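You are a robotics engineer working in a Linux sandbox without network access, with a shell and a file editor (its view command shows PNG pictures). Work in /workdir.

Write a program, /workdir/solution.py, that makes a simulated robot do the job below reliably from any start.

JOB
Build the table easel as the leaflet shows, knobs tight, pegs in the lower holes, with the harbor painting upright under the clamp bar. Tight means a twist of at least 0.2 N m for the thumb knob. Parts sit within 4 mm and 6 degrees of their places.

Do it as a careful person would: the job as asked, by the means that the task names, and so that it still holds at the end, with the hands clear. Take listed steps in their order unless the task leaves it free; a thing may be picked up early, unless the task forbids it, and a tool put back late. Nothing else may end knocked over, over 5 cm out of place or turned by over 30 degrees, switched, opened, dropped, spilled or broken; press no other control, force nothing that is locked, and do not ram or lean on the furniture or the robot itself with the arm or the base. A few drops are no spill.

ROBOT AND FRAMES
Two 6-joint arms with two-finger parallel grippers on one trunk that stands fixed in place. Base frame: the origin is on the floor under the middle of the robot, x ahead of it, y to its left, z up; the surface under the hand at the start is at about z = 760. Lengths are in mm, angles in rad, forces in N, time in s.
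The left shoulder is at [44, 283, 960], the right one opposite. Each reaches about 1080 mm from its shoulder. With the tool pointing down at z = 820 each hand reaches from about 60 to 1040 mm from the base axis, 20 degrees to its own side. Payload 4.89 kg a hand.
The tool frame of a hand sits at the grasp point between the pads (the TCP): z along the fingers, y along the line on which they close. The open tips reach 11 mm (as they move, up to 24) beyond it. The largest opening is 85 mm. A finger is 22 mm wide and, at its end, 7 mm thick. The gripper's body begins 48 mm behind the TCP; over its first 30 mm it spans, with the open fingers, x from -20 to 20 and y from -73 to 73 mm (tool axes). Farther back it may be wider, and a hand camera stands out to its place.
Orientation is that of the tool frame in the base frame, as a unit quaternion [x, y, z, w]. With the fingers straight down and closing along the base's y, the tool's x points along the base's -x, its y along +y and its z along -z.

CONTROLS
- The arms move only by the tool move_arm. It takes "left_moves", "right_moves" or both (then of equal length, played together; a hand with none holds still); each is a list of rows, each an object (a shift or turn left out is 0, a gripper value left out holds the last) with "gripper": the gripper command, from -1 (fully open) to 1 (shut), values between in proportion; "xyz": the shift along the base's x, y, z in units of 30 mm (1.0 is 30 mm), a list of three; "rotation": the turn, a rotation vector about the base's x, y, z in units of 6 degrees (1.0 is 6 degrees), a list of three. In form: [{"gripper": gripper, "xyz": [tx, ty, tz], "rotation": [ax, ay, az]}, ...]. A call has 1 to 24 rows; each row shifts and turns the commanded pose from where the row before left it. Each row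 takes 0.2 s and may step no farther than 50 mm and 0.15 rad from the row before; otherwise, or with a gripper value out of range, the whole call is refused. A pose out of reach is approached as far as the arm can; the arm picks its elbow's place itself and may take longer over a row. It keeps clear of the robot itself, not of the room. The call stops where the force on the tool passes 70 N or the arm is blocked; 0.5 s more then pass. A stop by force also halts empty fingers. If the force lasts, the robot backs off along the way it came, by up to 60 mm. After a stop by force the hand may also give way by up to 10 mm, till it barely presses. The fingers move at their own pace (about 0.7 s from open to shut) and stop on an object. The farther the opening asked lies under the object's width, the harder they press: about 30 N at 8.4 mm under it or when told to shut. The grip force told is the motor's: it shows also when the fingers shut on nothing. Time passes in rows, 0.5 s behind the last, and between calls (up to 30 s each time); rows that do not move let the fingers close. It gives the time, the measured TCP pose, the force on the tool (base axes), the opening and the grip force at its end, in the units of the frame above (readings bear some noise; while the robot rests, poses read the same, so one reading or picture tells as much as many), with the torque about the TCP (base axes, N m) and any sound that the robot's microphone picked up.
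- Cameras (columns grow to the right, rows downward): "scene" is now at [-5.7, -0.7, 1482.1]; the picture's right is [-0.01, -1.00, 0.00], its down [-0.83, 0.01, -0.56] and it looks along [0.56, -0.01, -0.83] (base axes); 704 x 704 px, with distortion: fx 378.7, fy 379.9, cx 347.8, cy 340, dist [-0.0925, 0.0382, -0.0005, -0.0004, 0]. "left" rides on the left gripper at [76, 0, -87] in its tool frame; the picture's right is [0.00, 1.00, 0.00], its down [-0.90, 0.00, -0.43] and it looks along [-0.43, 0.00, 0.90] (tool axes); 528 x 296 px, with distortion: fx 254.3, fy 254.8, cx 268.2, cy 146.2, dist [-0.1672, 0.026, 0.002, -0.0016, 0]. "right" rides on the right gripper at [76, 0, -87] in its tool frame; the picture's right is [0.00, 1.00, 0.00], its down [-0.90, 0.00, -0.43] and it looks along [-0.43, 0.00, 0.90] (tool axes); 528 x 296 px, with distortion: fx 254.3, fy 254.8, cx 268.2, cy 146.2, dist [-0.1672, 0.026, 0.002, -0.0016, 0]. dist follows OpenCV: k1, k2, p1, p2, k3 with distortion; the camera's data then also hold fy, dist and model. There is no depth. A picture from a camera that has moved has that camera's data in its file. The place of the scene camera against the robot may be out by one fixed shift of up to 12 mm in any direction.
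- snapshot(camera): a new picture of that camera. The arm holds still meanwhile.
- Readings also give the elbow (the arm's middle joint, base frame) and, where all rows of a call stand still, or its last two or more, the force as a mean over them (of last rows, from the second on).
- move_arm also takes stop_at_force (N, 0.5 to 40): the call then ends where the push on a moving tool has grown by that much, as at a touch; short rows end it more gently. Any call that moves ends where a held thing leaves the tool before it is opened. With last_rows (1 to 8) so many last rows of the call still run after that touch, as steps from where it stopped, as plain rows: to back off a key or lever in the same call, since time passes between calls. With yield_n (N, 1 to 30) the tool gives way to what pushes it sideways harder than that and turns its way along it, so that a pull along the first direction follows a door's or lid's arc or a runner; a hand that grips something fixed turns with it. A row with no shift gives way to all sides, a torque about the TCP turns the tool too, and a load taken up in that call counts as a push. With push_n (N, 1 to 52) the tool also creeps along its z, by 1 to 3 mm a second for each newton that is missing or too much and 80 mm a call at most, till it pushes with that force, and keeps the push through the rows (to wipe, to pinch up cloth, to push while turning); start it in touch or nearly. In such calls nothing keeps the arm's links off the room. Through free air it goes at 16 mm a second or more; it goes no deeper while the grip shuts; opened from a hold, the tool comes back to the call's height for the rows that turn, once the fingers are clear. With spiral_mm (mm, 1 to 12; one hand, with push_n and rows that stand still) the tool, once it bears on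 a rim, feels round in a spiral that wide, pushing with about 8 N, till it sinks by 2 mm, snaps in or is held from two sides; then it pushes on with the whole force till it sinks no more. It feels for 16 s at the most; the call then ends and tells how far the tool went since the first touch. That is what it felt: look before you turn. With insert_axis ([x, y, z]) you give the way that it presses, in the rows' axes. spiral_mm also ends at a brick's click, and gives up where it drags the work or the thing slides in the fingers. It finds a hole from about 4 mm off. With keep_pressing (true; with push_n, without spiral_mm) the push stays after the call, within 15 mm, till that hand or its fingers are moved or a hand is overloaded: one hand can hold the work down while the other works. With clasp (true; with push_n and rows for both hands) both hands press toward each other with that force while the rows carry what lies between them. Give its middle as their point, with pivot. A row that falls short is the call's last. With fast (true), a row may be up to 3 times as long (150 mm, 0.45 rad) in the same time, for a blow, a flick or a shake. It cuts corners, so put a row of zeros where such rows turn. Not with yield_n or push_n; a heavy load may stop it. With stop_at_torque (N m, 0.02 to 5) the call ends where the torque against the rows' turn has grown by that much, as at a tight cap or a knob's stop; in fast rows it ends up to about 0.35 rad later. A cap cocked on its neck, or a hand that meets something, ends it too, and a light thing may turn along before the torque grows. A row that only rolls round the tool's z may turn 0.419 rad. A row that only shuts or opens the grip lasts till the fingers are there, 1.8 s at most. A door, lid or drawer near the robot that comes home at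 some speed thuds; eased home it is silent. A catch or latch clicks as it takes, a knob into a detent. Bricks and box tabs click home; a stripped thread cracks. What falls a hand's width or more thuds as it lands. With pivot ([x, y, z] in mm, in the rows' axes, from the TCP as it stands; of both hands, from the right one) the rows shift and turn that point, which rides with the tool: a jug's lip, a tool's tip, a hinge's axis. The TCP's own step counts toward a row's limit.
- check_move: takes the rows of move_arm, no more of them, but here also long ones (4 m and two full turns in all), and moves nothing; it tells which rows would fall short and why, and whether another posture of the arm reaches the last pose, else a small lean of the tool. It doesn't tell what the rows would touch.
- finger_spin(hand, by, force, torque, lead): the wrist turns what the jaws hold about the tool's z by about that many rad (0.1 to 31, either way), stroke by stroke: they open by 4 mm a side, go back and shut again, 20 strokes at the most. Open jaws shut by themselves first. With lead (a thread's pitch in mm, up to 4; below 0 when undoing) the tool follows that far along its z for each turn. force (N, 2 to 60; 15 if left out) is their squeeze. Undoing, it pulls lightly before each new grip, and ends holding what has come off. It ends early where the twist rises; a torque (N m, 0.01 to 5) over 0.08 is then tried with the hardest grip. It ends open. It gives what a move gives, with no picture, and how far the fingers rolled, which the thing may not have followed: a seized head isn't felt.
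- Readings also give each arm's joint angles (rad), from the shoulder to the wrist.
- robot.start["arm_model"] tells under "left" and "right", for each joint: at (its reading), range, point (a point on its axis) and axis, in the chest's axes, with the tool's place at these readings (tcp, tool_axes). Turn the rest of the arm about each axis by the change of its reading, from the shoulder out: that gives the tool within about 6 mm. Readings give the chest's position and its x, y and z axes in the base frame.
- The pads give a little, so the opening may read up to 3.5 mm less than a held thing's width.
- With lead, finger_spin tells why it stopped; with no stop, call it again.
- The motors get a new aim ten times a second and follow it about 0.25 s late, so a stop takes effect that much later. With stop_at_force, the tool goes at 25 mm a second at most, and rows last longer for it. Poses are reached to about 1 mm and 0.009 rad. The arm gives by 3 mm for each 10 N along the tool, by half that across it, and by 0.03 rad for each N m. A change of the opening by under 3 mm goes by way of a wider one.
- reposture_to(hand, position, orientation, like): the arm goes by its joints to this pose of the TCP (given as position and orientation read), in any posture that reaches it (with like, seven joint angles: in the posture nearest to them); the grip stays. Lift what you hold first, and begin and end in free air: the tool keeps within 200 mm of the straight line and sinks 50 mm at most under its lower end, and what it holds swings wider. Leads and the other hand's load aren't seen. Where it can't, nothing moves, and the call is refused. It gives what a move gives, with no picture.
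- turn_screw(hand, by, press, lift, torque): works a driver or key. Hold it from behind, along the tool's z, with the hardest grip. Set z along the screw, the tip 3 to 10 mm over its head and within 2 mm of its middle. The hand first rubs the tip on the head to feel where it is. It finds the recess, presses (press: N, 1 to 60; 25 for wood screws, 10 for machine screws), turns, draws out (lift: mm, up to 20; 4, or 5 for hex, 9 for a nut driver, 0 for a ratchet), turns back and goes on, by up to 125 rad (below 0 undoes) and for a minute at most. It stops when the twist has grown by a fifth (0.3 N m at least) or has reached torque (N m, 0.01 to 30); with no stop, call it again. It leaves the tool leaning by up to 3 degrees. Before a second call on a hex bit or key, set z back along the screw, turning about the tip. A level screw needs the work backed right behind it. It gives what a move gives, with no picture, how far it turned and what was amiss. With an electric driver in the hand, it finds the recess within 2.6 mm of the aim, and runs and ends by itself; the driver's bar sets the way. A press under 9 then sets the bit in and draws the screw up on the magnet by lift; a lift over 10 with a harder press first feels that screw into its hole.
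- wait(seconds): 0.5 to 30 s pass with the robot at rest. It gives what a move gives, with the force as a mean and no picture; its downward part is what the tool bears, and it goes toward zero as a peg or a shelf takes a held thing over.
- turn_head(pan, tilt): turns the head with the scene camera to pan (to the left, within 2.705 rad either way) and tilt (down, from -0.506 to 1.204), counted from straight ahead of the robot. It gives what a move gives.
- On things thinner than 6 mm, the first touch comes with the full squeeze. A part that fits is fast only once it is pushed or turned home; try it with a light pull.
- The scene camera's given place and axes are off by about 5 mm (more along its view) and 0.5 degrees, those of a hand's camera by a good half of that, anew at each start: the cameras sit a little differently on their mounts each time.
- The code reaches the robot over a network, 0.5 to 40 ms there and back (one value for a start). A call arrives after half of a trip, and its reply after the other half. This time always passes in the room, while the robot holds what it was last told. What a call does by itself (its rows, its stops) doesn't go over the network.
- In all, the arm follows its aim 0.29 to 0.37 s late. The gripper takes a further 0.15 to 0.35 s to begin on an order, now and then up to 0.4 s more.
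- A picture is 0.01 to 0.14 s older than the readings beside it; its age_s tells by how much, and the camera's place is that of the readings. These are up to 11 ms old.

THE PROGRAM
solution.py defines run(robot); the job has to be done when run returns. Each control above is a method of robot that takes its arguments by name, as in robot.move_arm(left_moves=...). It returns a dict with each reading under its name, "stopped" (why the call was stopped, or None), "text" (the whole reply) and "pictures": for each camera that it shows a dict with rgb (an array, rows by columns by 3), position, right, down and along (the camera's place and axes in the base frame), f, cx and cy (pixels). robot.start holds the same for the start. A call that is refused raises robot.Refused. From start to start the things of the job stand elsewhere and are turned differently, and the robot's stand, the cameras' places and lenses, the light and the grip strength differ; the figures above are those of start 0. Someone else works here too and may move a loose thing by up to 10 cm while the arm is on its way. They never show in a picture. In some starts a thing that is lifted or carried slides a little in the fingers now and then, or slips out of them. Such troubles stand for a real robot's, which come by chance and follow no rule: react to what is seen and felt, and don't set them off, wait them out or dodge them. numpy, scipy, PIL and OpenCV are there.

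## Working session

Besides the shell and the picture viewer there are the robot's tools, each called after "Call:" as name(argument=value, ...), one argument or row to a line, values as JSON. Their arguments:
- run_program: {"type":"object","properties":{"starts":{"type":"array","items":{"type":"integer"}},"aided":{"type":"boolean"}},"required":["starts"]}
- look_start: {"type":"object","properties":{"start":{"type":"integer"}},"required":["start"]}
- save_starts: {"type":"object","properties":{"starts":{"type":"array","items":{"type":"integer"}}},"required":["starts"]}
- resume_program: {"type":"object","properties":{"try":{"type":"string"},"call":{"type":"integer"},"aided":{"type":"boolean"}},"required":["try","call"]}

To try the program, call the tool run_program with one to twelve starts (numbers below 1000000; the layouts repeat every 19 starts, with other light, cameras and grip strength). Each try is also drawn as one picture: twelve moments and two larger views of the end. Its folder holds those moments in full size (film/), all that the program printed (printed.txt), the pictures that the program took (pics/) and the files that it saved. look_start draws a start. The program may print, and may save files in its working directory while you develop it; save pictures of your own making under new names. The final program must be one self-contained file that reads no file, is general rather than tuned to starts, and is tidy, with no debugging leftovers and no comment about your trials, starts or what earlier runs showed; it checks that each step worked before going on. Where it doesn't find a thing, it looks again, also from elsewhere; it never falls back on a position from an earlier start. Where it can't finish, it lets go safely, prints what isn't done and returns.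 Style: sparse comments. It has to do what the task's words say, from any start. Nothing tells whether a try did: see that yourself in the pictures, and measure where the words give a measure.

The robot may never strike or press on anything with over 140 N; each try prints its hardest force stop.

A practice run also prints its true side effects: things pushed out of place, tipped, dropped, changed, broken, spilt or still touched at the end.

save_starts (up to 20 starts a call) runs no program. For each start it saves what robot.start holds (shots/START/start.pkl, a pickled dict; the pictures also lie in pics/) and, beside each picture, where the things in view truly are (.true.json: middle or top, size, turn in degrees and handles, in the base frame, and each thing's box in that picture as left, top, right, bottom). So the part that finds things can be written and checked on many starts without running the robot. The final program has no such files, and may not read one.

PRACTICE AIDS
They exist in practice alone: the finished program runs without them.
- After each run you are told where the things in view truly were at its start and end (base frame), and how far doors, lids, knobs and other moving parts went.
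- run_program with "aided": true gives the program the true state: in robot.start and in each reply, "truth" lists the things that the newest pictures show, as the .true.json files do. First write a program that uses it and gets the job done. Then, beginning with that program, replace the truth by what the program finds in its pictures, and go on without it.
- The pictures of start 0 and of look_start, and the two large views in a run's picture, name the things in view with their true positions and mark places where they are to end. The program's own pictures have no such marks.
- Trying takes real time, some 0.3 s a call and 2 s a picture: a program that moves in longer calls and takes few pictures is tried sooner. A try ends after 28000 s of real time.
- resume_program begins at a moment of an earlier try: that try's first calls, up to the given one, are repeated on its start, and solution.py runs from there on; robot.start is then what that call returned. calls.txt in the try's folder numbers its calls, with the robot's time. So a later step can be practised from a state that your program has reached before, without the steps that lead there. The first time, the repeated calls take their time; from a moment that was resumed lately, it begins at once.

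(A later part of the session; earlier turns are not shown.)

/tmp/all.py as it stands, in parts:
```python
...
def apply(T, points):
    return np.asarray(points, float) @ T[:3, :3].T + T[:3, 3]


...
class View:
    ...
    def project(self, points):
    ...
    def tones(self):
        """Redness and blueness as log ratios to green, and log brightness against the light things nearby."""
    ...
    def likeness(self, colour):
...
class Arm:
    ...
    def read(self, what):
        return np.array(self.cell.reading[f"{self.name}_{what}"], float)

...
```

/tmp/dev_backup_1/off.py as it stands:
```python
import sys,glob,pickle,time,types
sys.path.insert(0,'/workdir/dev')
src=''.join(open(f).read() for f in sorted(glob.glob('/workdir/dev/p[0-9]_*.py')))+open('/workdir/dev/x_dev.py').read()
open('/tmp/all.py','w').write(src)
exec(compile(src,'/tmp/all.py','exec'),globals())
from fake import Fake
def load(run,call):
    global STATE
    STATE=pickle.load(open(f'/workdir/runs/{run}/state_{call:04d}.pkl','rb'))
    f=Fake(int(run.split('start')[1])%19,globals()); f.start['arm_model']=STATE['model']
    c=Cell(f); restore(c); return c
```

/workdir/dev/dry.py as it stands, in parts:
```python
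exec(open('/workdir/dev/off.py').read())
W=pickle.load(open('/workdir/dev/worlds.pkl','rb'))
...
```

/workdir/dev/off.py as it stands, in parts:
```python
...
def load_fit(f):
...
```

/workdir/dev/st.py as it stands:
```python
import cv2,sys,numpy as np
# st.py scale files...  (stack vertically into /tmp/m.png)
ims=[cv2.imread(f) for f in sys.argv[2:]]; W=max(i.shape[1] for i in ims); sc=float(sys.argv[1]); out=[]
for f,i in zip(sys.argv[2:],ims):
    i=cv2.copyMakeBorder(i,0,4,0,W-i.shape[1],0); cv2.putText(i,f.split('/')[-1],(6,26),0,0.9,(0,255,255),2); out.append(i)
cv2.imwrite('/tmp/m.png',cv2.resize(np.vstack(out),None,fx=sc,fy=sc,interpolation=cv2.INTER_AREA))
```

Call:
resume_program(
  try="006_start0",
  call=317,
)

```text
start 0: the program ran to its end; ended at 2830 s after 920 calls; force stops 0; side effects: none; picture: runs/012_start0/film.png
truly, at the start (base frame, mm): easel base middle [660.0, -2.0, 779.0], turned -81.0 degrees; socket rail middle [752.0, 318.0, 796.0], turned -92.0 degrees; easel post middle [572.0, 324.0, 783.0], turned -92.0 degrees; stop peg middle [621.0, -364.0, 775.0], turned -90.0 degrees; easel post middle [625.0, 322.0, 783.0], turned -92.0 degrees; stop peg middle [621.0, -414.0, 775.0], turned -90.0 degrees; easel ledge middle [685.0, 320.0, 787.0], turned -92.0 degrees; harbor painting middle [736.0, -250.0, 782.0], turned -90.0 degrees; clamp bar middle [642.0, -250.0, 780.0], turned -90.0 degrees; top rail middle [583.0, -250.0, 787.0], turned -90.0 degrees; thumb knob middle [724.0, -518.0, 770.0], turned 167.0 degrees; thumb knob middle [644.0, -480.0, 770.0], turned -20.0 degrees; easel post board middle [663.0, 321.0, 768.0], turned -92.0 degrees; easel knob board middle [678.0, -300.0, 770.0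], turned -90.0 degrees; easel leaflet middle [922.0, 0.0, 895.0], turned -90.0 degrees
truly, at the end (base frame, mm): easel base middle [657.0, -2.0, 779.0], turned -80.0 degrees; socket rail middle [657.0, -2.0, 808.0], turned -80.0 degrees; easel post middle [673.0, 46.0, 912.0], turned 10.0 degrees; stop peg middle [657.0, 43.0, 860.0], turned -72.0 degrees; easel post middle [688.0, -42.0, 912.0], turned 10.0 degrees; stop peg middle [672.0, -45.0, 860.0], turned -83.0 degrees; easel ledge middle [665.0, 0.0, 879.0], turned -80.0 degrees; harbor painting middle [675.0, 408.0, 778.0], turned 100.0 degrees; clamp bar middle [671.0, 0.0, 896.0], turned -80.0 degrees; top rail middle [705.0, 7.0, 1026.0], turned 100.0 degrees; thumb knob middle [640.0, 102.0, 802.0], turned 61.0 degrees; thumb knob middle [675.0, -105.0, 802.0], turned -73.0 degrees; easel post board middle [663.0, 321.0, 768.0], turned -92.0 degrees; easel knob board middle [678.0, -300.0, 770.0], turned -90.0 degrees
truly, parts that move: watercolour set lid turns from 0 (shut) to 184 (open) degrees: -0 at the start, -0 to -0 on the way, -0 at the end
clamp bar sup 0.08 weak 0.05 len 1099 d=[-2.6  1.2  8.9] r=[0.8 0.5 1. ]
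[1104 2528s] track base sup 0.74 weak 0.73 len 887 d=[-0.2 -0.1 -0.3] r=[ 0.  -0.   0.1]
[1104 2528s] track post sup 0.67 weak 0.46 len 328 d=[ 0.9  1.5 -1.1] r=[0. 0. 0.]
[1104 2528s] track post sup 0.74 weak 0.54 len 336 d=[ 0.1 -0.5  0.5] r=[0.  0.2 0.1]
[1121 2576s] refind clamp bar None [689.2   9.1 771. ] r=[0. 0. 0.]
[1142 2619s] refind clamp bar None [689.2   9.1 771. ] r=[0. 0. 0.]
[1162 2664s] refind clamp bar None [689.2   9.1 771. ] r=[0. 0. 0.]
Trying again: the clamp bar is not to be found.
[1163 2670s] == checkpoint trouble
[1170 2690s] GAVE UP the clamp bar is not in its place
[1171 2691s] == checkpoint top rail
[1181 2719s] track base sup 0.73 weak 0.71 len 882 d=[ 0.   0.2 -0. ] r=[-0. -0. -0.]
[1181 2719s] track post sup 0.68 weak 0.48 len 325 d=[ 0.   0.3 -0. ] r=[ 0.1  0.  -0. ]
[1181 2719s] track post sup 0.72 weak 0.54 len 342 d=[-0.1 -0.   0.4] r=[0.  0.1 0.1]
[1189 2744s] track top rail sup 0.67 weak 0.59 len 962 d=[ 0.3 -1.8 -0.6] r=[-4.2 -0.1 -0.3]
[1189 2744s] plan top rail right 1.40 0.67 [-6.6  0.  29.2] r=[177.3   0.   31.3] None
[1193 2753s] last look top rail sup 0.93 weak 0.91 len 459 d=[-0.2 -0.6 -0.1] r=[ 0.2 -0.1  0.3]
[1197 2758s] last look top rail sup 0.91 weak 0.91 len 531 d=[-0.1 -0.2 -0. ] r=[ 0.1 -0.   0.1]
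[1202 2766s] descent None [0.91 0.56]
[1204 2768s] shut 28.10 28 [-0.8  0.5  0.3]
[1207 2772s] == checkpoint lifted top rail
[1215 2793s] grip top rail sup 0.65 weak 0.55 len 648 d=[ 1.5  0.2 -0.7] r=[-0.5  0.   0.3]
[1215 2793s] still post sup 0.72 weak 0.67 len 258 d=[-0.9  0.2 -0.4] r=[ 0.  0. -0.]
[1215 2793s] still post sup 0.76 weak 0.70 len 273 d=[-0.4 -0.1 -0.5] r=[0. 0. 0.]
[1215 2793s] align 2.04 [ 3.68  2.41 41.27] 0.50
[1220 2798s] grip top rail sup 0.64 weak 0.54 len 592 d=[-0.2 -0.1 -0.2] r=[-0.3 -0.1 -0. ]
[1220 2798s] still post sup 0.64 weak 0.39 len 258 d=[-0.1 -0.  -0.3] r=[ 0.  0. -0.]
[1220 2798s] still post sup 0.74 weak 0.60 len 259 d=[-0.   0.1 -0.1] r=[ 0. -0.  0.]
[1220 2798s] align 0.22 [ 0.41 -0.21  9.32] 0.11
[1221 2800s] == checkpoint aligned top rail
[1224 2805s] enter 0.00 0 None [-0.47 -0.5  -7.41] [-0.2 -0.3 -0.4] [-0.03  0.02 -0.01]
[1225 2809s] home stopped [-1.35 -1.3   0.48] [ 0.1 -0.3  0.3] [-0.04  0.01  0.  ]
[1233 2815s] seat top rail sup 0.71 weak 0.63 len 782 d=[-0.8 -0.   0.5] r=[-0.6  0.  -0.8]
[1233 2815s] result [-0.81 -0.02  0.48] 0.96
[1234 2817s] == checkpoint end
[1237 2830s] cpu 258.26
```

```bash
cd /workdir; cut -c1-180 runs/012_start0/printed.txt | grep -v "last look" | head -150
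```

```text
[318 962s] == checkpoint post
[326 985s] track base sup 0.62 weak 0.59 len 2128 d=[-1.9 -2.   0.2] r=[-0.   0.   0.3]
[326 985s] track socket rail sup 0.54 weak 0.51 len 897 d=[ 0.3 -0.7 -0.5] r=[ 0.7 -0.1 -0. ]
[334 1004s] track post sup 0.87 weak 0.83 len 1286 d=[0.3 0.3 0.1] r=[ 0.1 -0.2  1.6]
[334 1004s] plan post left 0.65 0.00 [  0.  -16.5 149.5] r=[-90.7  90.7  52.4] None
[347 1030s] descent None [1.92 0.32]
[350 1033s] shut 22.00 22 [0.  0.6 0.5]
[353 1037s] == checkpoint lifted post
[360 1058s] grip post sup 0.79 weak 0.69 len 679 d=[-0.8 -1.  -0.5] r=[-0.1  0.1 -0.1]
[360 1058s] still socket rail sup 0.57 weak 0.52 len 239 d=[ 0.1  0.9 -0.4] r=[ 0.   0.  -0.1]
[360 1058s] align 2.12 [-2.73 -1.93 41.37] 0.45
[367 1065s] grip post sup 0.77 weak 0.69 len 672 d=[-0.1  0.1 -0.3] r=[ 0.1  0.  -0.2]
[367 1065s] still socket rail sup 0.54 weak 0.50 len 218 d=[-0.2  0.1 -0.1] r=[ 0.   0.  -0.1]
[367 1065s] align 0.29 [0.23 0.57 8.96] 0.23
[368 1068s] == checkpoint aligned post
[371 1074s] enter 0.00 0 None [-0.41  0.24 -6.66] [-0.4 -0.4 -1. ] [-0.01 -0.02  0.01]
[372 1076s] slide None [-0.55  0.43  5.56] [ 0.3 -2.   0. ] [-0.14 -0.03  0.04]
[373 1080s] home stopped [-0.37  0.64 -1.18] [ 1.  -1.4  1.1] [-0.04 -0.02 -0.01]
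[381 1087s] seat post sup 0.80 weak 0.76 len 823 d=[ 0.4 -0.2 -1.3] r=[-0.9 -0.2 -0. ]
[381 1087s] result [ 0.35 -0.21 -1.25] 0.95
[382 1089s] == checkpoint post
[390 1110s] track base sup 0.68 weak 0.65 len 2144 d=[-0.2 -0.1 -0.2] r=[-0.  -0.1  0.2]
[390 1110s] track socket rail sup 0.49 weak 0.46 len 804 d=[ 0.4 -1.2  0.6] r=[-0.2 -0.  -0. ]
[397 1128s] track post sup 0.85 weak 0.82 len 1334 d=[ 0.4 -0.3  0.1] r=[0.  0.1 3.8]
[397 1128s] plan post left 1.39 0.00 [  0.  -16.5 149.5] r=[-90.7  90.7  52.4] None
[410 1150s] descent None [1.13 0.24]
[412 1153s] shut 21.80 22 [-0.3 -0.5 -0.5]
[415 1157s] == checkpoint lifted post
[422 1172s] grip post sup 0.76 weak 0.71 len 722 d=[-0.9 -1.6 -0.9] r=[-0.2  0.2 -0.3]
[422 1172s] still socket rail sup 0.65 weak 0.59 len 265 d=[ 0.7  0.6 -0.2] r=[0. 0. 0.]
[422 1172s] align 2.78 [-2.34 -0.63 40.53] 0.57
[426 1175s] grip post sup 0.76 weak 0.68 len 718 d=[ 0.3  0.2 -0.1] r=[-0.  -0.1 -0.2]
[426 1175s] still socket rail sup 0.65 weak 0.59 len 242 d=[ 0.2 -0.  -0.1] r=[0. 0. 0.]
[426 1175s] align 0.26 [-0.02 -0.05  9.3 ] 0.29
[427 1178s] == checkpoint aligned post
[431 1184s] enter 0.00 0 stopped [-0.63  0.33 -4.84] [ 0.9 -0.6  0.1] [-0.08 -0.06 -0.03]
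[432 1187s] slide None [-0.62  0.16  7.84] [ 2.8 -0.3  4.5] [-0.01 -0.07 -0.09]
[433 1191s] home stopped [-0.4   2.02 -1.49] [ 2.8 -0.2  1. ] [-0.03 -0.21  0.  ]
[441 1197s] seat post sup 0.82 weak 0.77 len 872 d=[-0.8  0.4 -1. ] r=[-0.7  0.2 -0.3]
[441 1197s] result [-0.77  0.43 -1.04] 0.77
[442 1200s] == checkpoint peg
[450 1219s] track base sup 0.72 weak 0.68 len 1460 d=[0.9 0.6 0.1] r=[ 0.  -0.  -0.1]
[450 1219s] track post sup 0.77 weak 0.74 len 666 d=[-0.7 -0.1  0.7] r=[ 0.2  0.1 -0.3]
[457 1236s] track peg sup 0.71 weak 0.66 len 349 d=[-0.1 -0.3 -0.2] r=[ 2.2  0.2 -0.3]
[457 1236s] plan peg right 1.30 0.43 [  0.  -22.   22.3] r=[-115.2  115.2   22.4] None
[468 1256s] descent None [1.34 0.22]
[470 1259s] shut 15.00 15 [ 0.1  0.1 -0.8]
[473 1263s] == checkpoint lifted peg
[479 1276s] grip peg sup 0.48 weak 0.34 len 192 d=[1.3 2.4 0.7] r=[-0.4 -0.1 -0.3]
[479 1276s] still post sup 0.77 weak 0.74 len 425 d=[ 0.2  0.3 -0.1] r=[-0. -0.  0.]
[479 1276s] align 2.43 [ 1.4  -0.39 40.46] 0.55
[483 1280s] grip peg sup 0.61 weak 0.53 len 185 d=[-0.  -1.2  0.5] r=[-0.  -0.   0.7]
[483 1280s] still post sup 0.75 weak 0.70 len 424 d=[-0.1 -0.   0.2] r=[-0.  0.  0.]
[483 1280s] align 1.24 [-0.22  0.89  9.97] 0.80
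[488 1285s] grip peg sup 0.55 weak 0.44 len 181 d=[-0.3  0.8 -0.4] r=[ 0.2 -0.   0.1]
[488 1285s] still post sup 0.75 weak 0.65 len 411 d=[ 0.1  0.  -0. ] r=[-0. -0.  0.]
[488 1285s] align 0.92 [ 0.07 -0.43  3.28] 0.15
[489 1287s] == checkpoint aligned peg
[494 1294s] enter 0.00 0 stopped [-0.58 -1.06 -4.9 ] [-1.1 -0.4 -0.9] [0.04 0.03 0.03]
[495 1296s] slide None [-0.25 -0.64  5.83] [ 0.8 -0.2 -0.1] [-0.02 -0.01  0.04]
[496 1300s] home stopped [-0.16 -0.33 -2.28] [-0.6  0.   0. ] [0.03 0.03 0.07]
[504 1306s] seat peg sup 0.37 weak 0.27 len 175 d=[-0.4  1.  -2.3] r=[ 0.5 -0.  -0.4]
[514 1335s] track base sup 0.69 weak 0.65 len 1481 d=[ 0.2 -0.  -0.2] r=[-0.  0. -0.]
[514 1335s] seat peg sup 0.43 weak 0.37 len 203 d=[-0.4 -1.3 -1.3] r=[1.3 0.1 0.8]
[514 1335s] result [-0.45 -1.33  1.34] 1.55
[515 1337s] == checkpoint peg
[522 1351s] track base sup 0.72 weak 0.66 len 1449 d=[ 0.5 -0.1  0.2] r=[0.  0.  0.1]
[522 1351s] track post sup 0.77 weak 0.73 len 685 d=[-0.5 -0.8  0.6] r=[-0.1 -0.1  0.1]
[529 1367s] track peg sup 0.70 weak 0.59 len 340 d=[-0.   0.3  0.1] r=[ 1.6  0.1 -0.6]
[529 1367s] plan peg right 1.67 0.43 [  0.  -22.   22.3] r=[-115.2  115.2   22.4] None
[543 1397s] descent None [1.11 0.15]
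[547 1401s] shut 14.70 15 [-0.3  0.1 -1.3]
[550 1405s] == checkpoint lifted peg
[556 1420s] grip peg sup 0.60 weak 0.47 len 180 d=[-0.7 -0.  -0.2] r=[-4.3  0.1 -1.8]
[556 1420s] still post sup 0.69 weak 0.65 len 286 d=[-0.4 -0.7 -0. ] r=[-0.1  0.  -0. ]
[556 1420s] align 0.67 [ 0.45 -1.02 40.37] 4.62
[562 1426s] grip peg sup 0.56 weak 0.54 len 177 d=[ 0.2 -0.4  0.1] r=[-0.1 -0.   0. ]
[562 1426s] still post sup 0.61 weak 0.52 len 297 d=[ 0.2 -0.3  0.1] r=[-0.1  0.  -0.1]
[562 1426s] align 0.19 [-0.24 -0.2   8.81] 0.27
[563 1428s] == checkpoint aligned peg
[568 1435s] enter 0.00 0 stopped [ 1.2  -0.4  -1.21] [-0.4  0.  -0.7] [0.   0.05 0.  ]
[574 1442s] enter 0.90 0 stopped [ 1.41  0.54 -0.58] [-1.1  0.2 -0.5] [0.02 0.03 0.02]
[577 1447s] enter 0.90 1 stopped [ 0.28  0.7  -0.57] [-0.7 -0.6 -0.5] [ 0.    0.01 -0.03]
[583 1454s] enter 0.90 2 stopped [-0.93  0.72 -0.38] [-1.   0.5 -1.7] [ 0.02  0.03 -0.06]
[589 1462s] enter 0.90 3 stopped [-0.87 -1.49 -3.5 ] [0.  0.  0.4] [ 0.    0.01 -0.03]
[594 1470s] enter 0.90 4 None [-0.33 -1.24 -6.82] [-1.5 -0.7 -1.9] [-0.01  0.09  0.07]
[595 1472s] slide None [-0.18 -0.81  5.8 ] [-0.3  0.3 -0.4] [ 0.03  0.   -0.01]
[596 1474s] home stopped [-0.3  -1.1   0.12] [-0.3  0.4  1.8] [0.01 0.   0.01]
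[604 1481s] seat peg sup 0.38 weak 0.35 len 164 d=[ 0.2 -0.5 -1.6] r=[ 0.1  0.  -0.5]
[612 1502s] track base sup 0.66 weak 0.63 len 1700 d=[-1.4 -0.6 -0.5] r=[ 0.  -0.1 -0.1]
[612 1502s] seat peg sup 0.36 weak 0.19 len 233 d=[ 1.2  0.4 -1.4] r=[ 0.5 -0.  -1.3]
[618 1511s] track base sup 0.64 weak 0.61 len 1701 d=[ 0.4  0.1 -0. ] r=[ 0. -0.  0.]
[618 1511s] track post sup 0.57 weak 0.46 len 744 d=[0.8 1.  0.1] r=[-0.1 -0.1 -0.2]
[631 1539s] refind peg None [659.6  43.1 775. ] r=[-0.  0. 90.]
[671 1622s] refind peg sup 0.64 weak 0.64 len 59 d=[ 594.7 -257.1   -3.6] r=[-10.6   1.9 -11.5]
[678 1644s] track peg sup 0.10 weak 0.08 len 371 d=[ 2.1 -2.1 -0.5] r=[ 0.9 -0.  -1.2]
[692 1674s] refind peg None [916.8 638.3 775. ] r=[-0.  0. 90.]
[732 1756s] refind peg None [916.8 638.3 775. ] r=[-0.  0. 90.]
[774 1847s] refind peg sup 0.49 weak 0.43 len 34 d=[-661.4  164.8   -1.4] r=[  -0.1  -17.  -174. ]
[781 1872s] track peg sup 0.10 weak 0.09 len 274 d=[-3.8  1.6  0.9] r=[ 0.5 -0.   0.5]
[796 1912s] refind peg None [757.9 -22.8 775. ] r=[-0.  0. 90.]
[835 1989s] refind peg sup 0.49 weak 0.35 len 88 d=[ 656.4 -146.3   -1.4] r=[-10.3   0.1  -7.8]
[842 2013s] track peg sup 0.08 weak 0.05 len 375 d=[ 1.1 -0.2  2.6] r=[ 0.8  0.  -2. ]
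Trying again: the peg is not clearly to be seen.
[843 2015s] == checkpoint trouble
[843 2015s] GAVE UP the peg is not in its place
[844 2016s] == checkpoint ledge
[852 2035s] track base sup 0.66 weak 0.66 len 1032 d=[ 0.3 -0.1 -0.3] r=[-0.   0.   0.1]
[852 2035s] track post sup 0.72 weak 0.64 len 332 d=[-0.1 -0.3 -0.5] r=[-0.2  0.1  0. ]
[852 2035s] track post sup 0.58 weak 0.51 len 383 d=[-0.2  0.  -0.3] r=[ 0.1 -0.  -0.1]
[859 2053s] track ledge sup 0.78 weak 0.77 len 2127 d=[-0.2 -0.4 -0.4] r=[-1.4 -0.1 -0.2]
[859 2053s] plan ledge left 1.50 3.28 [-88.7  -7.   20.8] r=[169.1   0.   61.6] None
[872 2075s] descent None [1.29 0.33]
[875 2079s] shut 44.90 45 [-0.1  0.6  0. ]
[878 2083s] == checkpoint lifted ledge
[885 2099s] grip ledge sup 0.62 weak 0.33 len 1176 d=[-0.6 -0.9  1.3] r=[-0.5  0.2 -0.3]
[885 2099s] still post sup 0.79 weak 0.74 len 315 d=[0.7 0.6 0.4] r=[0. 0. 0.]
[885 2099s] still post sup 0.74 weak 0.66 len 305 d=[0.9 0.8 0.3] r=[ 0.  0. -0.]
[885 2099s] align 2.31 [-2.45 -3.04 42.6 ] 0.42
[890 2105s] grip ledge sup 0.63 weak 0.50 len 1282 d=[ 1.2 -0.1 -0.3] r=[-0.  -0.2  0.1]
[890 2105s] still post sup 0.77 weak 0.77 len 276 d=[0.1 0.4 0.2] r=[0. 0. 0.]
[890 2105s] still post sup 0.68 weak 0.60 len 272 d=[-0.1  0.3  0.1] r=[ 0.  0. -0.]
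[890 2105s] align 1.23 [ 1.45 -0.58  8.36] 0.27
[895 2109s] grip ledge sup 0.61 weak 0.48 len 1263 d=[-0.3  0.1 -0.1] r=[ 0.  -0.1 -0.1]
[895 2109s] still post sup 0.79 weak 0.77 len 266 d=[-0.   0.3  0.1] r=[0. 0. 0.]
[895 2109s] still post sup 0.68 weak 0.60 len 264 d=[-0.1  0.2  0. ] r=[-0.  0.  0.]
[895 2109s] align 0.33 [0.26 0.29 4.27] 0.30
[896 2111s] == checkpoint aligned ledge
[901 2119s] enter 0.00 0 None [-0.39 -0.86 -5.45] [-1.2  0.6 -1.2] [ 0.06 -0.01 -0.13]
[903 2130s] slide stopped [-0.45 -1.59 20.57] [-3.6  0.6 -1.6] [ 0.1   0.04 -0.11]
[904 2132s] home stopped [-1.52 -1.82 17.95] [-3.6 -0.7  0.9] [ 0.02  0.08 -0.25]
[912 2140s] seat ledge sup 0.55 weak 0.47 len 512 d=[ 0.1 -2.   0.3] r=[-1.2  0.2  0.1]
[912 2140s] result [ 0.12 -2.    0.26] 1.20
[913 2145s] == checkpoint painting
[921 2165s] track base sup 0.71 weak 0.69 len 958 d=[0.2 0.9 0.7] r=[0. 0. 0.]
[921 2165s] track post sup 0.80 weak 0.71 len 491 d=[-0.9 -1.6  0. ] r=[-0.  0.  0.]
[921 2165s] track post sup 0.78 weak 0.67 len 493 d=[-0.5 -1.9  0.3] r=[-0.1 -0.1  0.1]
[928 2183s] track painting sup 0.62 weak 0.54 len 2479 d=[-0.3 -0.3 -0.1] r=[-0.6 -1.  -0.2]
[928 2183s] plan painting right 0.71 1.00 [-94.5   0.    2. ] r=[69.3 69.3 69.3] [ 0.  60.5  2. ] r=[   0.   127.3 -127.3]
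[940 2208s] scoop down None [-0.78 -9.63 -3.45] [-0.1 -1.1  0.2]
[942 2212s] scoop in None [-0.38  0.17 -2.95] [-0.2  0.5 -0.3]
[946 2214s] scoop shut 7.90 [0.  1.1 1.6]
[947 2219s] scoop up 4.10 [-0.3 -0.1 -0.3]
[950 2223s] == checkpoint lifted painting
[962 2248s] grip painting sup 0.53 weak 0.44 len 2528 d=[-1.  -0.2 -0.7] r=[ 0.7  0.3 -0.7]
[967 2257s] grip painting sup 0.53 weak 0.46 len 1777 d=[ 1.3 -0.1 -1.3] r=[-0.6  0.7 -0.3]
[971 2266s] descent None [1.05 0.34]
[976 2272s] shut 4.00 4 [0.8 0.4 0.2]
[988 2305s] grip painting sup 0.38 weak 0.38 len 941 d=[-1.3 -5.6 -0.4] r=[ 0.5 -0.3  0.5]
[988 2305s] still post sup 0.31 weak 0.21 len 184 d=[ 0.1 -0.   0. ] r=[0. 0. 0.]
```

View /workdir/runs/012_start0/film.png

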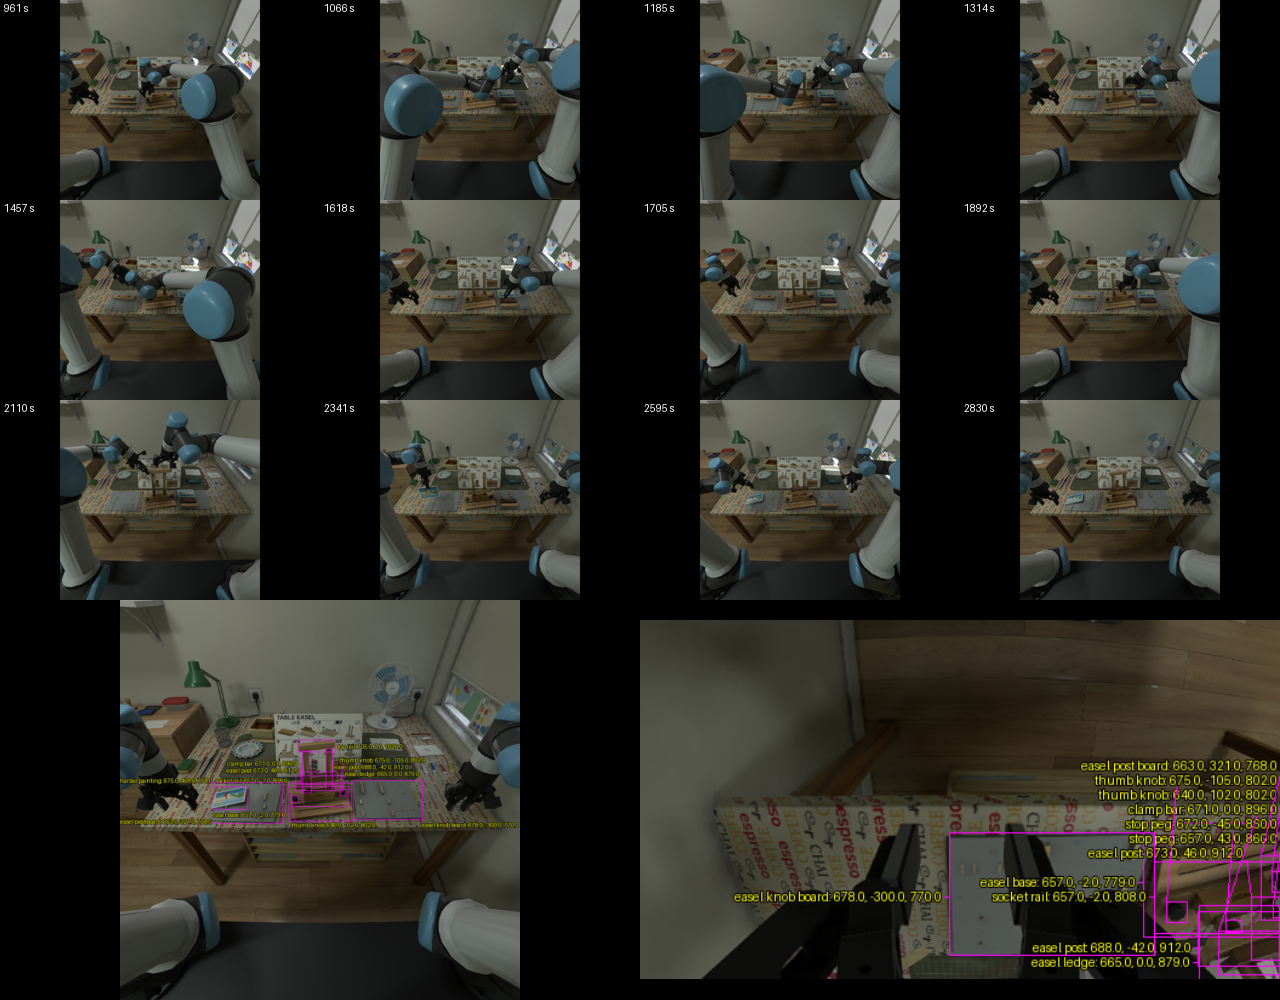

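```bash
cd /workdir; cut -c1-180 runs/012_start0/printed.txt | grep -v "last look" | sed -n '149,190p'; R=runs/012_start0; python dev/st.py 0.8 $R/fit_0504_seat_8.jpg $R/fit_0514_seat_8.jpg $R/fit_0604_seat_9.jpg $R/fit_0612_seat_9.jpg
```

```text
[988 2305s] grip painting sup 0.38 weak 0.38 len 941 d=[-1.3 -5.6 -0.4] r=[ 0.5 -0.3  0.5]
[988 2305s] still post sup 0.31 weak 0.21 len 184 d=[ 0.1 -0.   0. ] r=[0. 0. 0.]
[988 2305s] still post sup 0.63 weak 0.54 len 152 d=[ 0.1 -0.2 -0.4] r=[ 0. -0.  0.]
[988 2305s] align 0.26 [ 3.02 -1.07 44.5 ] 0.29
[993 2310s] grip painting sup 0.46 weak 0.41 len 1193 d=[-0.8 -0.4  0.3] r=[ 0.  -0.1  0.7]
[993 2310s] still post sup 0.17 weak 0.15 len 71 d=[ 0.1 -0.1 -0. ] r=[-0.  0. -0.]
[994 2312s] == checkpoint aligned painting
Trying again: the easel has moved.
[996 2315s] == checkpoint trouble
[1004 2334s] track base sup 0.68 weak 0.65 len 1177 d=[0.2 0.2 0.1] r=[ 0.  0. -0.]
[1004 2334s] track post sup 0.80 weak 0.68 len 472 d=[-0.1 -0.1  0.1] r=[-0.1  0.   0.1]
[1004 2334s] track post sup 0.77 weak 0.61 len 474 d=[-0.3  0.   0.2] r=[-0.2  0.1  0.1]
[1013 2358s] grip painting sup 0.41 weak 0.40 len 926 d=[-0.5  0.7 -0. ] r=[-0.1 -0.1 -0.1]
[1013 2358s] still post sup 0.31 weak 0.21 len 172 d=[-0.1 -0.1 -0. ] r=[ 0. -0.  0.]
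[1013 2358s] still post sup 0.56 weak 0.47 len 148 d=[-0.1 -0.4 -0.5] r=[ 0. -0.  0.]
[1013 2358s] align 0.39 [ 0.27  1.15 41.94] 0.56
[1017 2362s] grip painting sup 0.47 weak 0.36 len 1196 d=[-0.1 -0.1 -0.1] r=[ 0.   0.1 -0.3]
[1017 2362s] still post sup 0.17 weak 0.15 len 72 d=[ 0.  -0.4 -0. ] r=[ 0. -0. -0.]
[1018 2364s] == checkpoint aligned painting
Trying again: the easel has moved.
[1020 2367s] == checkpoint trouble
[1020 2367s] GAVE UP there is no place to put the painting down
[1021 2372s] == checkpoint clamp bar
[1031 2399s] track base sup 0.75 weak 0.75 len 871 d=[-0.  -0.1 -0.8] r=[-0. -0.  0.]
[1031 2399s] track post sup 0.68 weak 0.50 len 335 d=[ 0.2  0.4 -0.3] r=[ 0.1 -0.1 -0. ]
[1031 2399s] track post sup 0.75 weak 0.57 len 336 d=[ 0.4  1.1 -0. ] r=[ 0.2 -0.   0.1]
[1038 2415s] track clamp bar sup 0.61 weak 0.53 len 1409 d=[-0.3  0.3 -0.2] r=[ 0.4  0.1 -0.2]
[1038 2415s] plan clamp bar right 1.31 0.50 [ 4.2 -5.1 22.5] r=[178.5   0.  -23.5] None
[1049 2430s] descent None [1.1  0.11]
[1053 2435s] shut 41.20 40.80 [ 1.  -0.2  0. ]
[1056 2439s] == checkpoint lifted clamp bar
[1063 2455s] grip clamp bar sup 0.57 weak 0.52 len 1372 d=[-0.2 -0.4  0.8] r=[-0.  -0.3 -0.2]
[1063 2455s] still post sup 0.58 weak 0.55 len 201 d=[-0.2 -0.1 -0.6] r=[ 0.  0. -0.]
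[1063 2455s] still post sup 0.77 weak 0.73 len 215 d=[-0.4  0.  -0.5] r=[ 0. -0. -0.]
[1063 2455s] align 1.38 [ 0.33 -0.71 42.36] 0.22
[1067 2459s] grip clamp bar sup 0.57 weak 0.53 len 1323 d=[-0.   0.3 -1. ] r=[-0.1  0.4  0.1]
[1067 2459s] still post sup 0.55 weak 0.53 len 164 d=[-0.   0.2  0.1] r=[ 0. -0.  0.]
[1067 2459s] still post sup 0.77 weak 0.74 len 178 d=[-0.   0.1  0.1] r=[ 0. -0. -0.]
[1067 2459s] align 1.11 [0.24 0.04 8.35] 0.53
[1071 2462s] grip clamp bar sup 0.56 weak 0.51 len 1320 d=[-0.4 -0.2  0.6] r=[-0.1 -0.   0. ]
[1071 2462s] still post sup 0.55 weak 0.53 len 157 d=[0.1 0.1 0. ] r=[-0. -0.  0.]
[1071 2462s] still post sup 0.78 weak 0.76 len 170 d=[0.  0.1 0.1] r=[ 0. -0. -0.]
```

View /tmp/m.png

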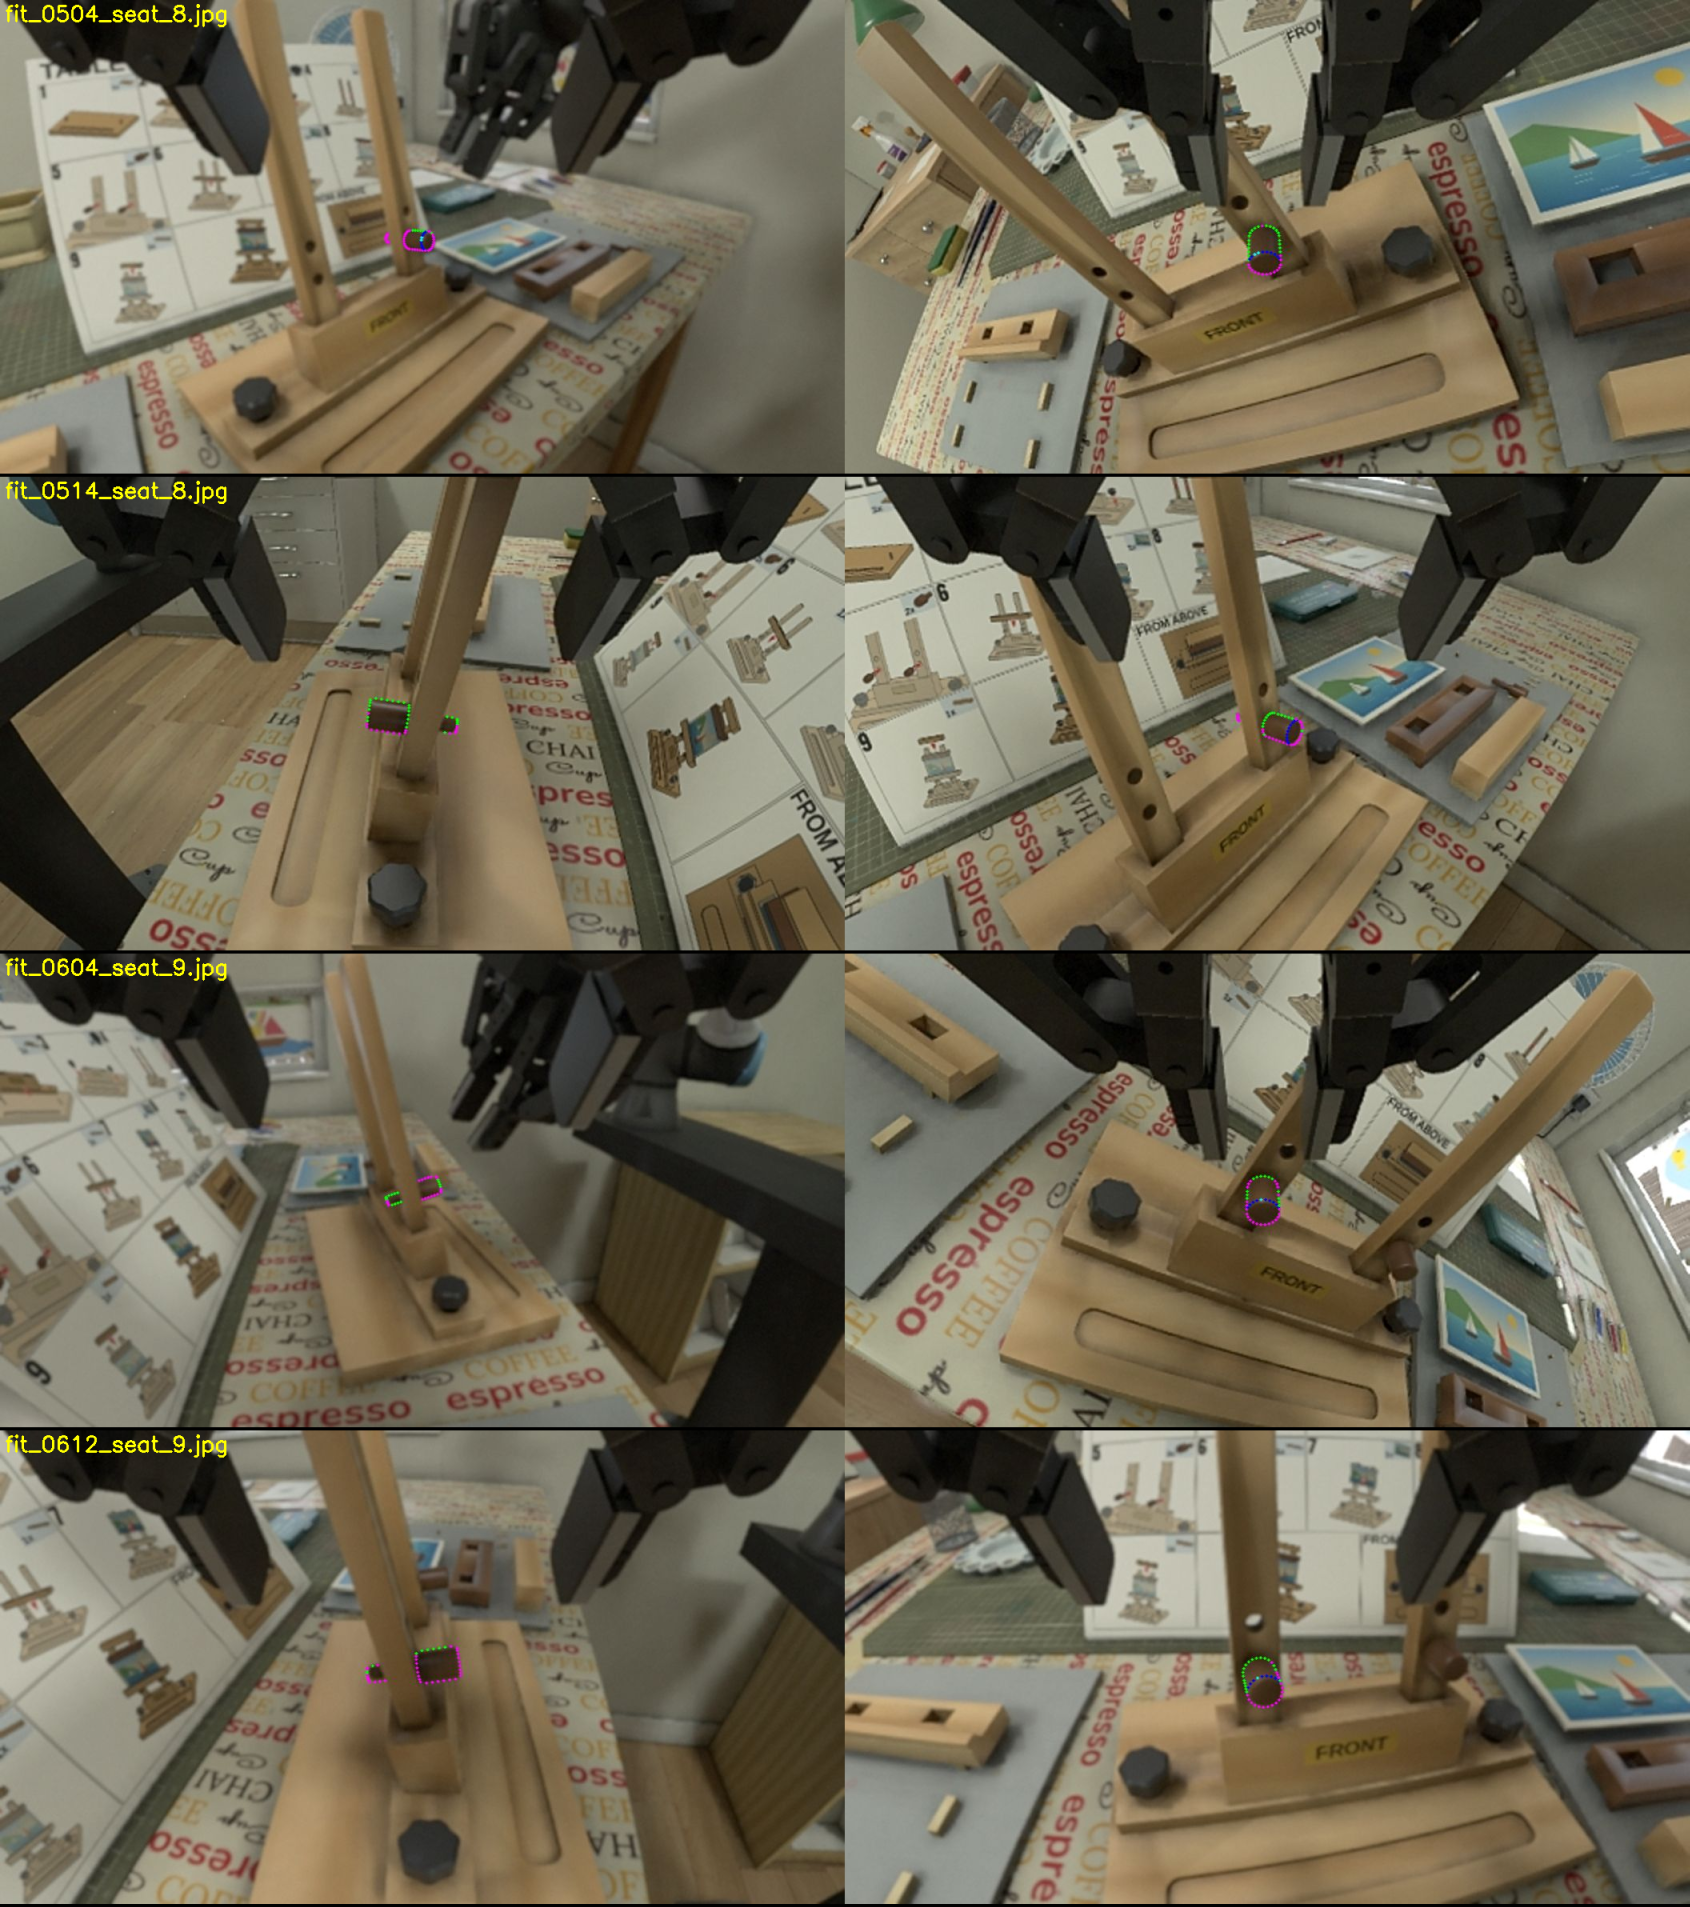

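```bash
cd /workdir; cat > /tmp/a.py <<'E'
exec(open('/workdir/dev/off.py').read())
ims=[]
for n in ('0504_seat_8','0514_seat_8','0604_seat_9','0612_seat_9','0483_grip_8'):
    p,vs,args=load_fit(f'runs/012_start0/fit_{n}.pkl')
    row=[]
    for v in vs:
        uv=v.project(apply(p.T,[0,-9,0])).round().astype(int)
        s=np.s_[uv[1]-25:uv[1]+25,uv[0]-25:uv[0]+25]
        r,b,l=v.tones(); r=r-v.camera.cloth[0]; b=b-v.camera.cloth[1]
        q=np.s_[uv[1]-3:uv[1]+4,uv[0]-3:uv[0]+4]
        print(n,v.cam,'r %.2f b %.2f b+r %.2f v %.2f'%(r[q].mean(),b[q].mean(),(b+r)[q].mean(),l[q].mean()),'sd %.2f %.2f'%(r[q].std(),(b+r)[q].std()),v.rgb[q].mean((0,1)),v.likeness('walnut')[q].mean())
        g=lambda x:np.repeat(np.clip(x[s],0,1)[...,None]*255,3,2)
        row+= [np.clip(v.rgb[s]*1.6,0,255),g(v.likeness('walnut')),g((b+r+.15)/.5),g(1+l/2)]
    ims.append(np.hstack(row))
cv2.imwrite('/tmp/m1.png',cv2.resize(np.vstack(ims)[...,::-1],None,fx=4,fy=4,interpolation=cv2.INTER_NEAREST))
E
OMP_NUM_THREADS=1 python /tmp/a.py; R=runs/012_start0; python dev/st.py 0.8 $R/fit_0988_grip_7.jpg $R/fit_0988_still_3.jpg $R/fit_0993_still_3.jpg
```

```text
0504_seat_8 left r 0.33 b -0.27 b+r 0.06 v -1.14 sd 0.03 0.06 [49.69 34.   20.45] 0.6773847
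0504_seat_8 right r 0.31 b -0.23 b+r 0.08 v -1.19 sd 0.03 0.03 [45.94 32.63 19.69] 0.90961665
0514_seat_8 right r 0.33 b -0.17 b+r 0.16 v -1.21 sd 0.03 0.03 [31.92 21.73 13.61] 1.0
0514_seat_8 right r 0.31 b -0.22 b+r 0.09 v -0.89 sd 0.04 0.06 [54.27 38.71 24.35] 0.8100128
0604_seat_9 left r 0.30 b -0.20 b+r 0.10 v -0.90 sd 0.04 0.05 [46.39 32.69 21.35] 0.9008952
0604_seat_9 right r 0.31 b -0.26 b+r 0.05 v -0.83 sd 0.04 0.07 [57.69 41.51 25.24] 0.718284
0612_seat_9 left r 0.30 b -0.24 b+r 0.07 v -1.16 sd 0.03 0.04 [32.04 22.08 13.29] 0.8272603
0612_seat_9 left r 0.31 b -0.26 b+r 0.05 v -1.14 sd 0.04 0.05 [52.31 36.8  22.84] 0.6555023
0483_grip_8 right r 0.15 b -0.02 b+r 0.14 v -2.24 sd 0.05 0.10 [4.45 3.24 1.82] 0.846592
0483_grip_8 left r 0.02 b 0.06 b+r 0.07 v -0.82 sd 0.06 0.02 [46.98 45.51 39.96] 0.12197209[ WARN:0@3.297] global loadsave.cpp:1063 imwrite_ Unsupported depth image for selected encoder is fallbacked to CV_8U.
```

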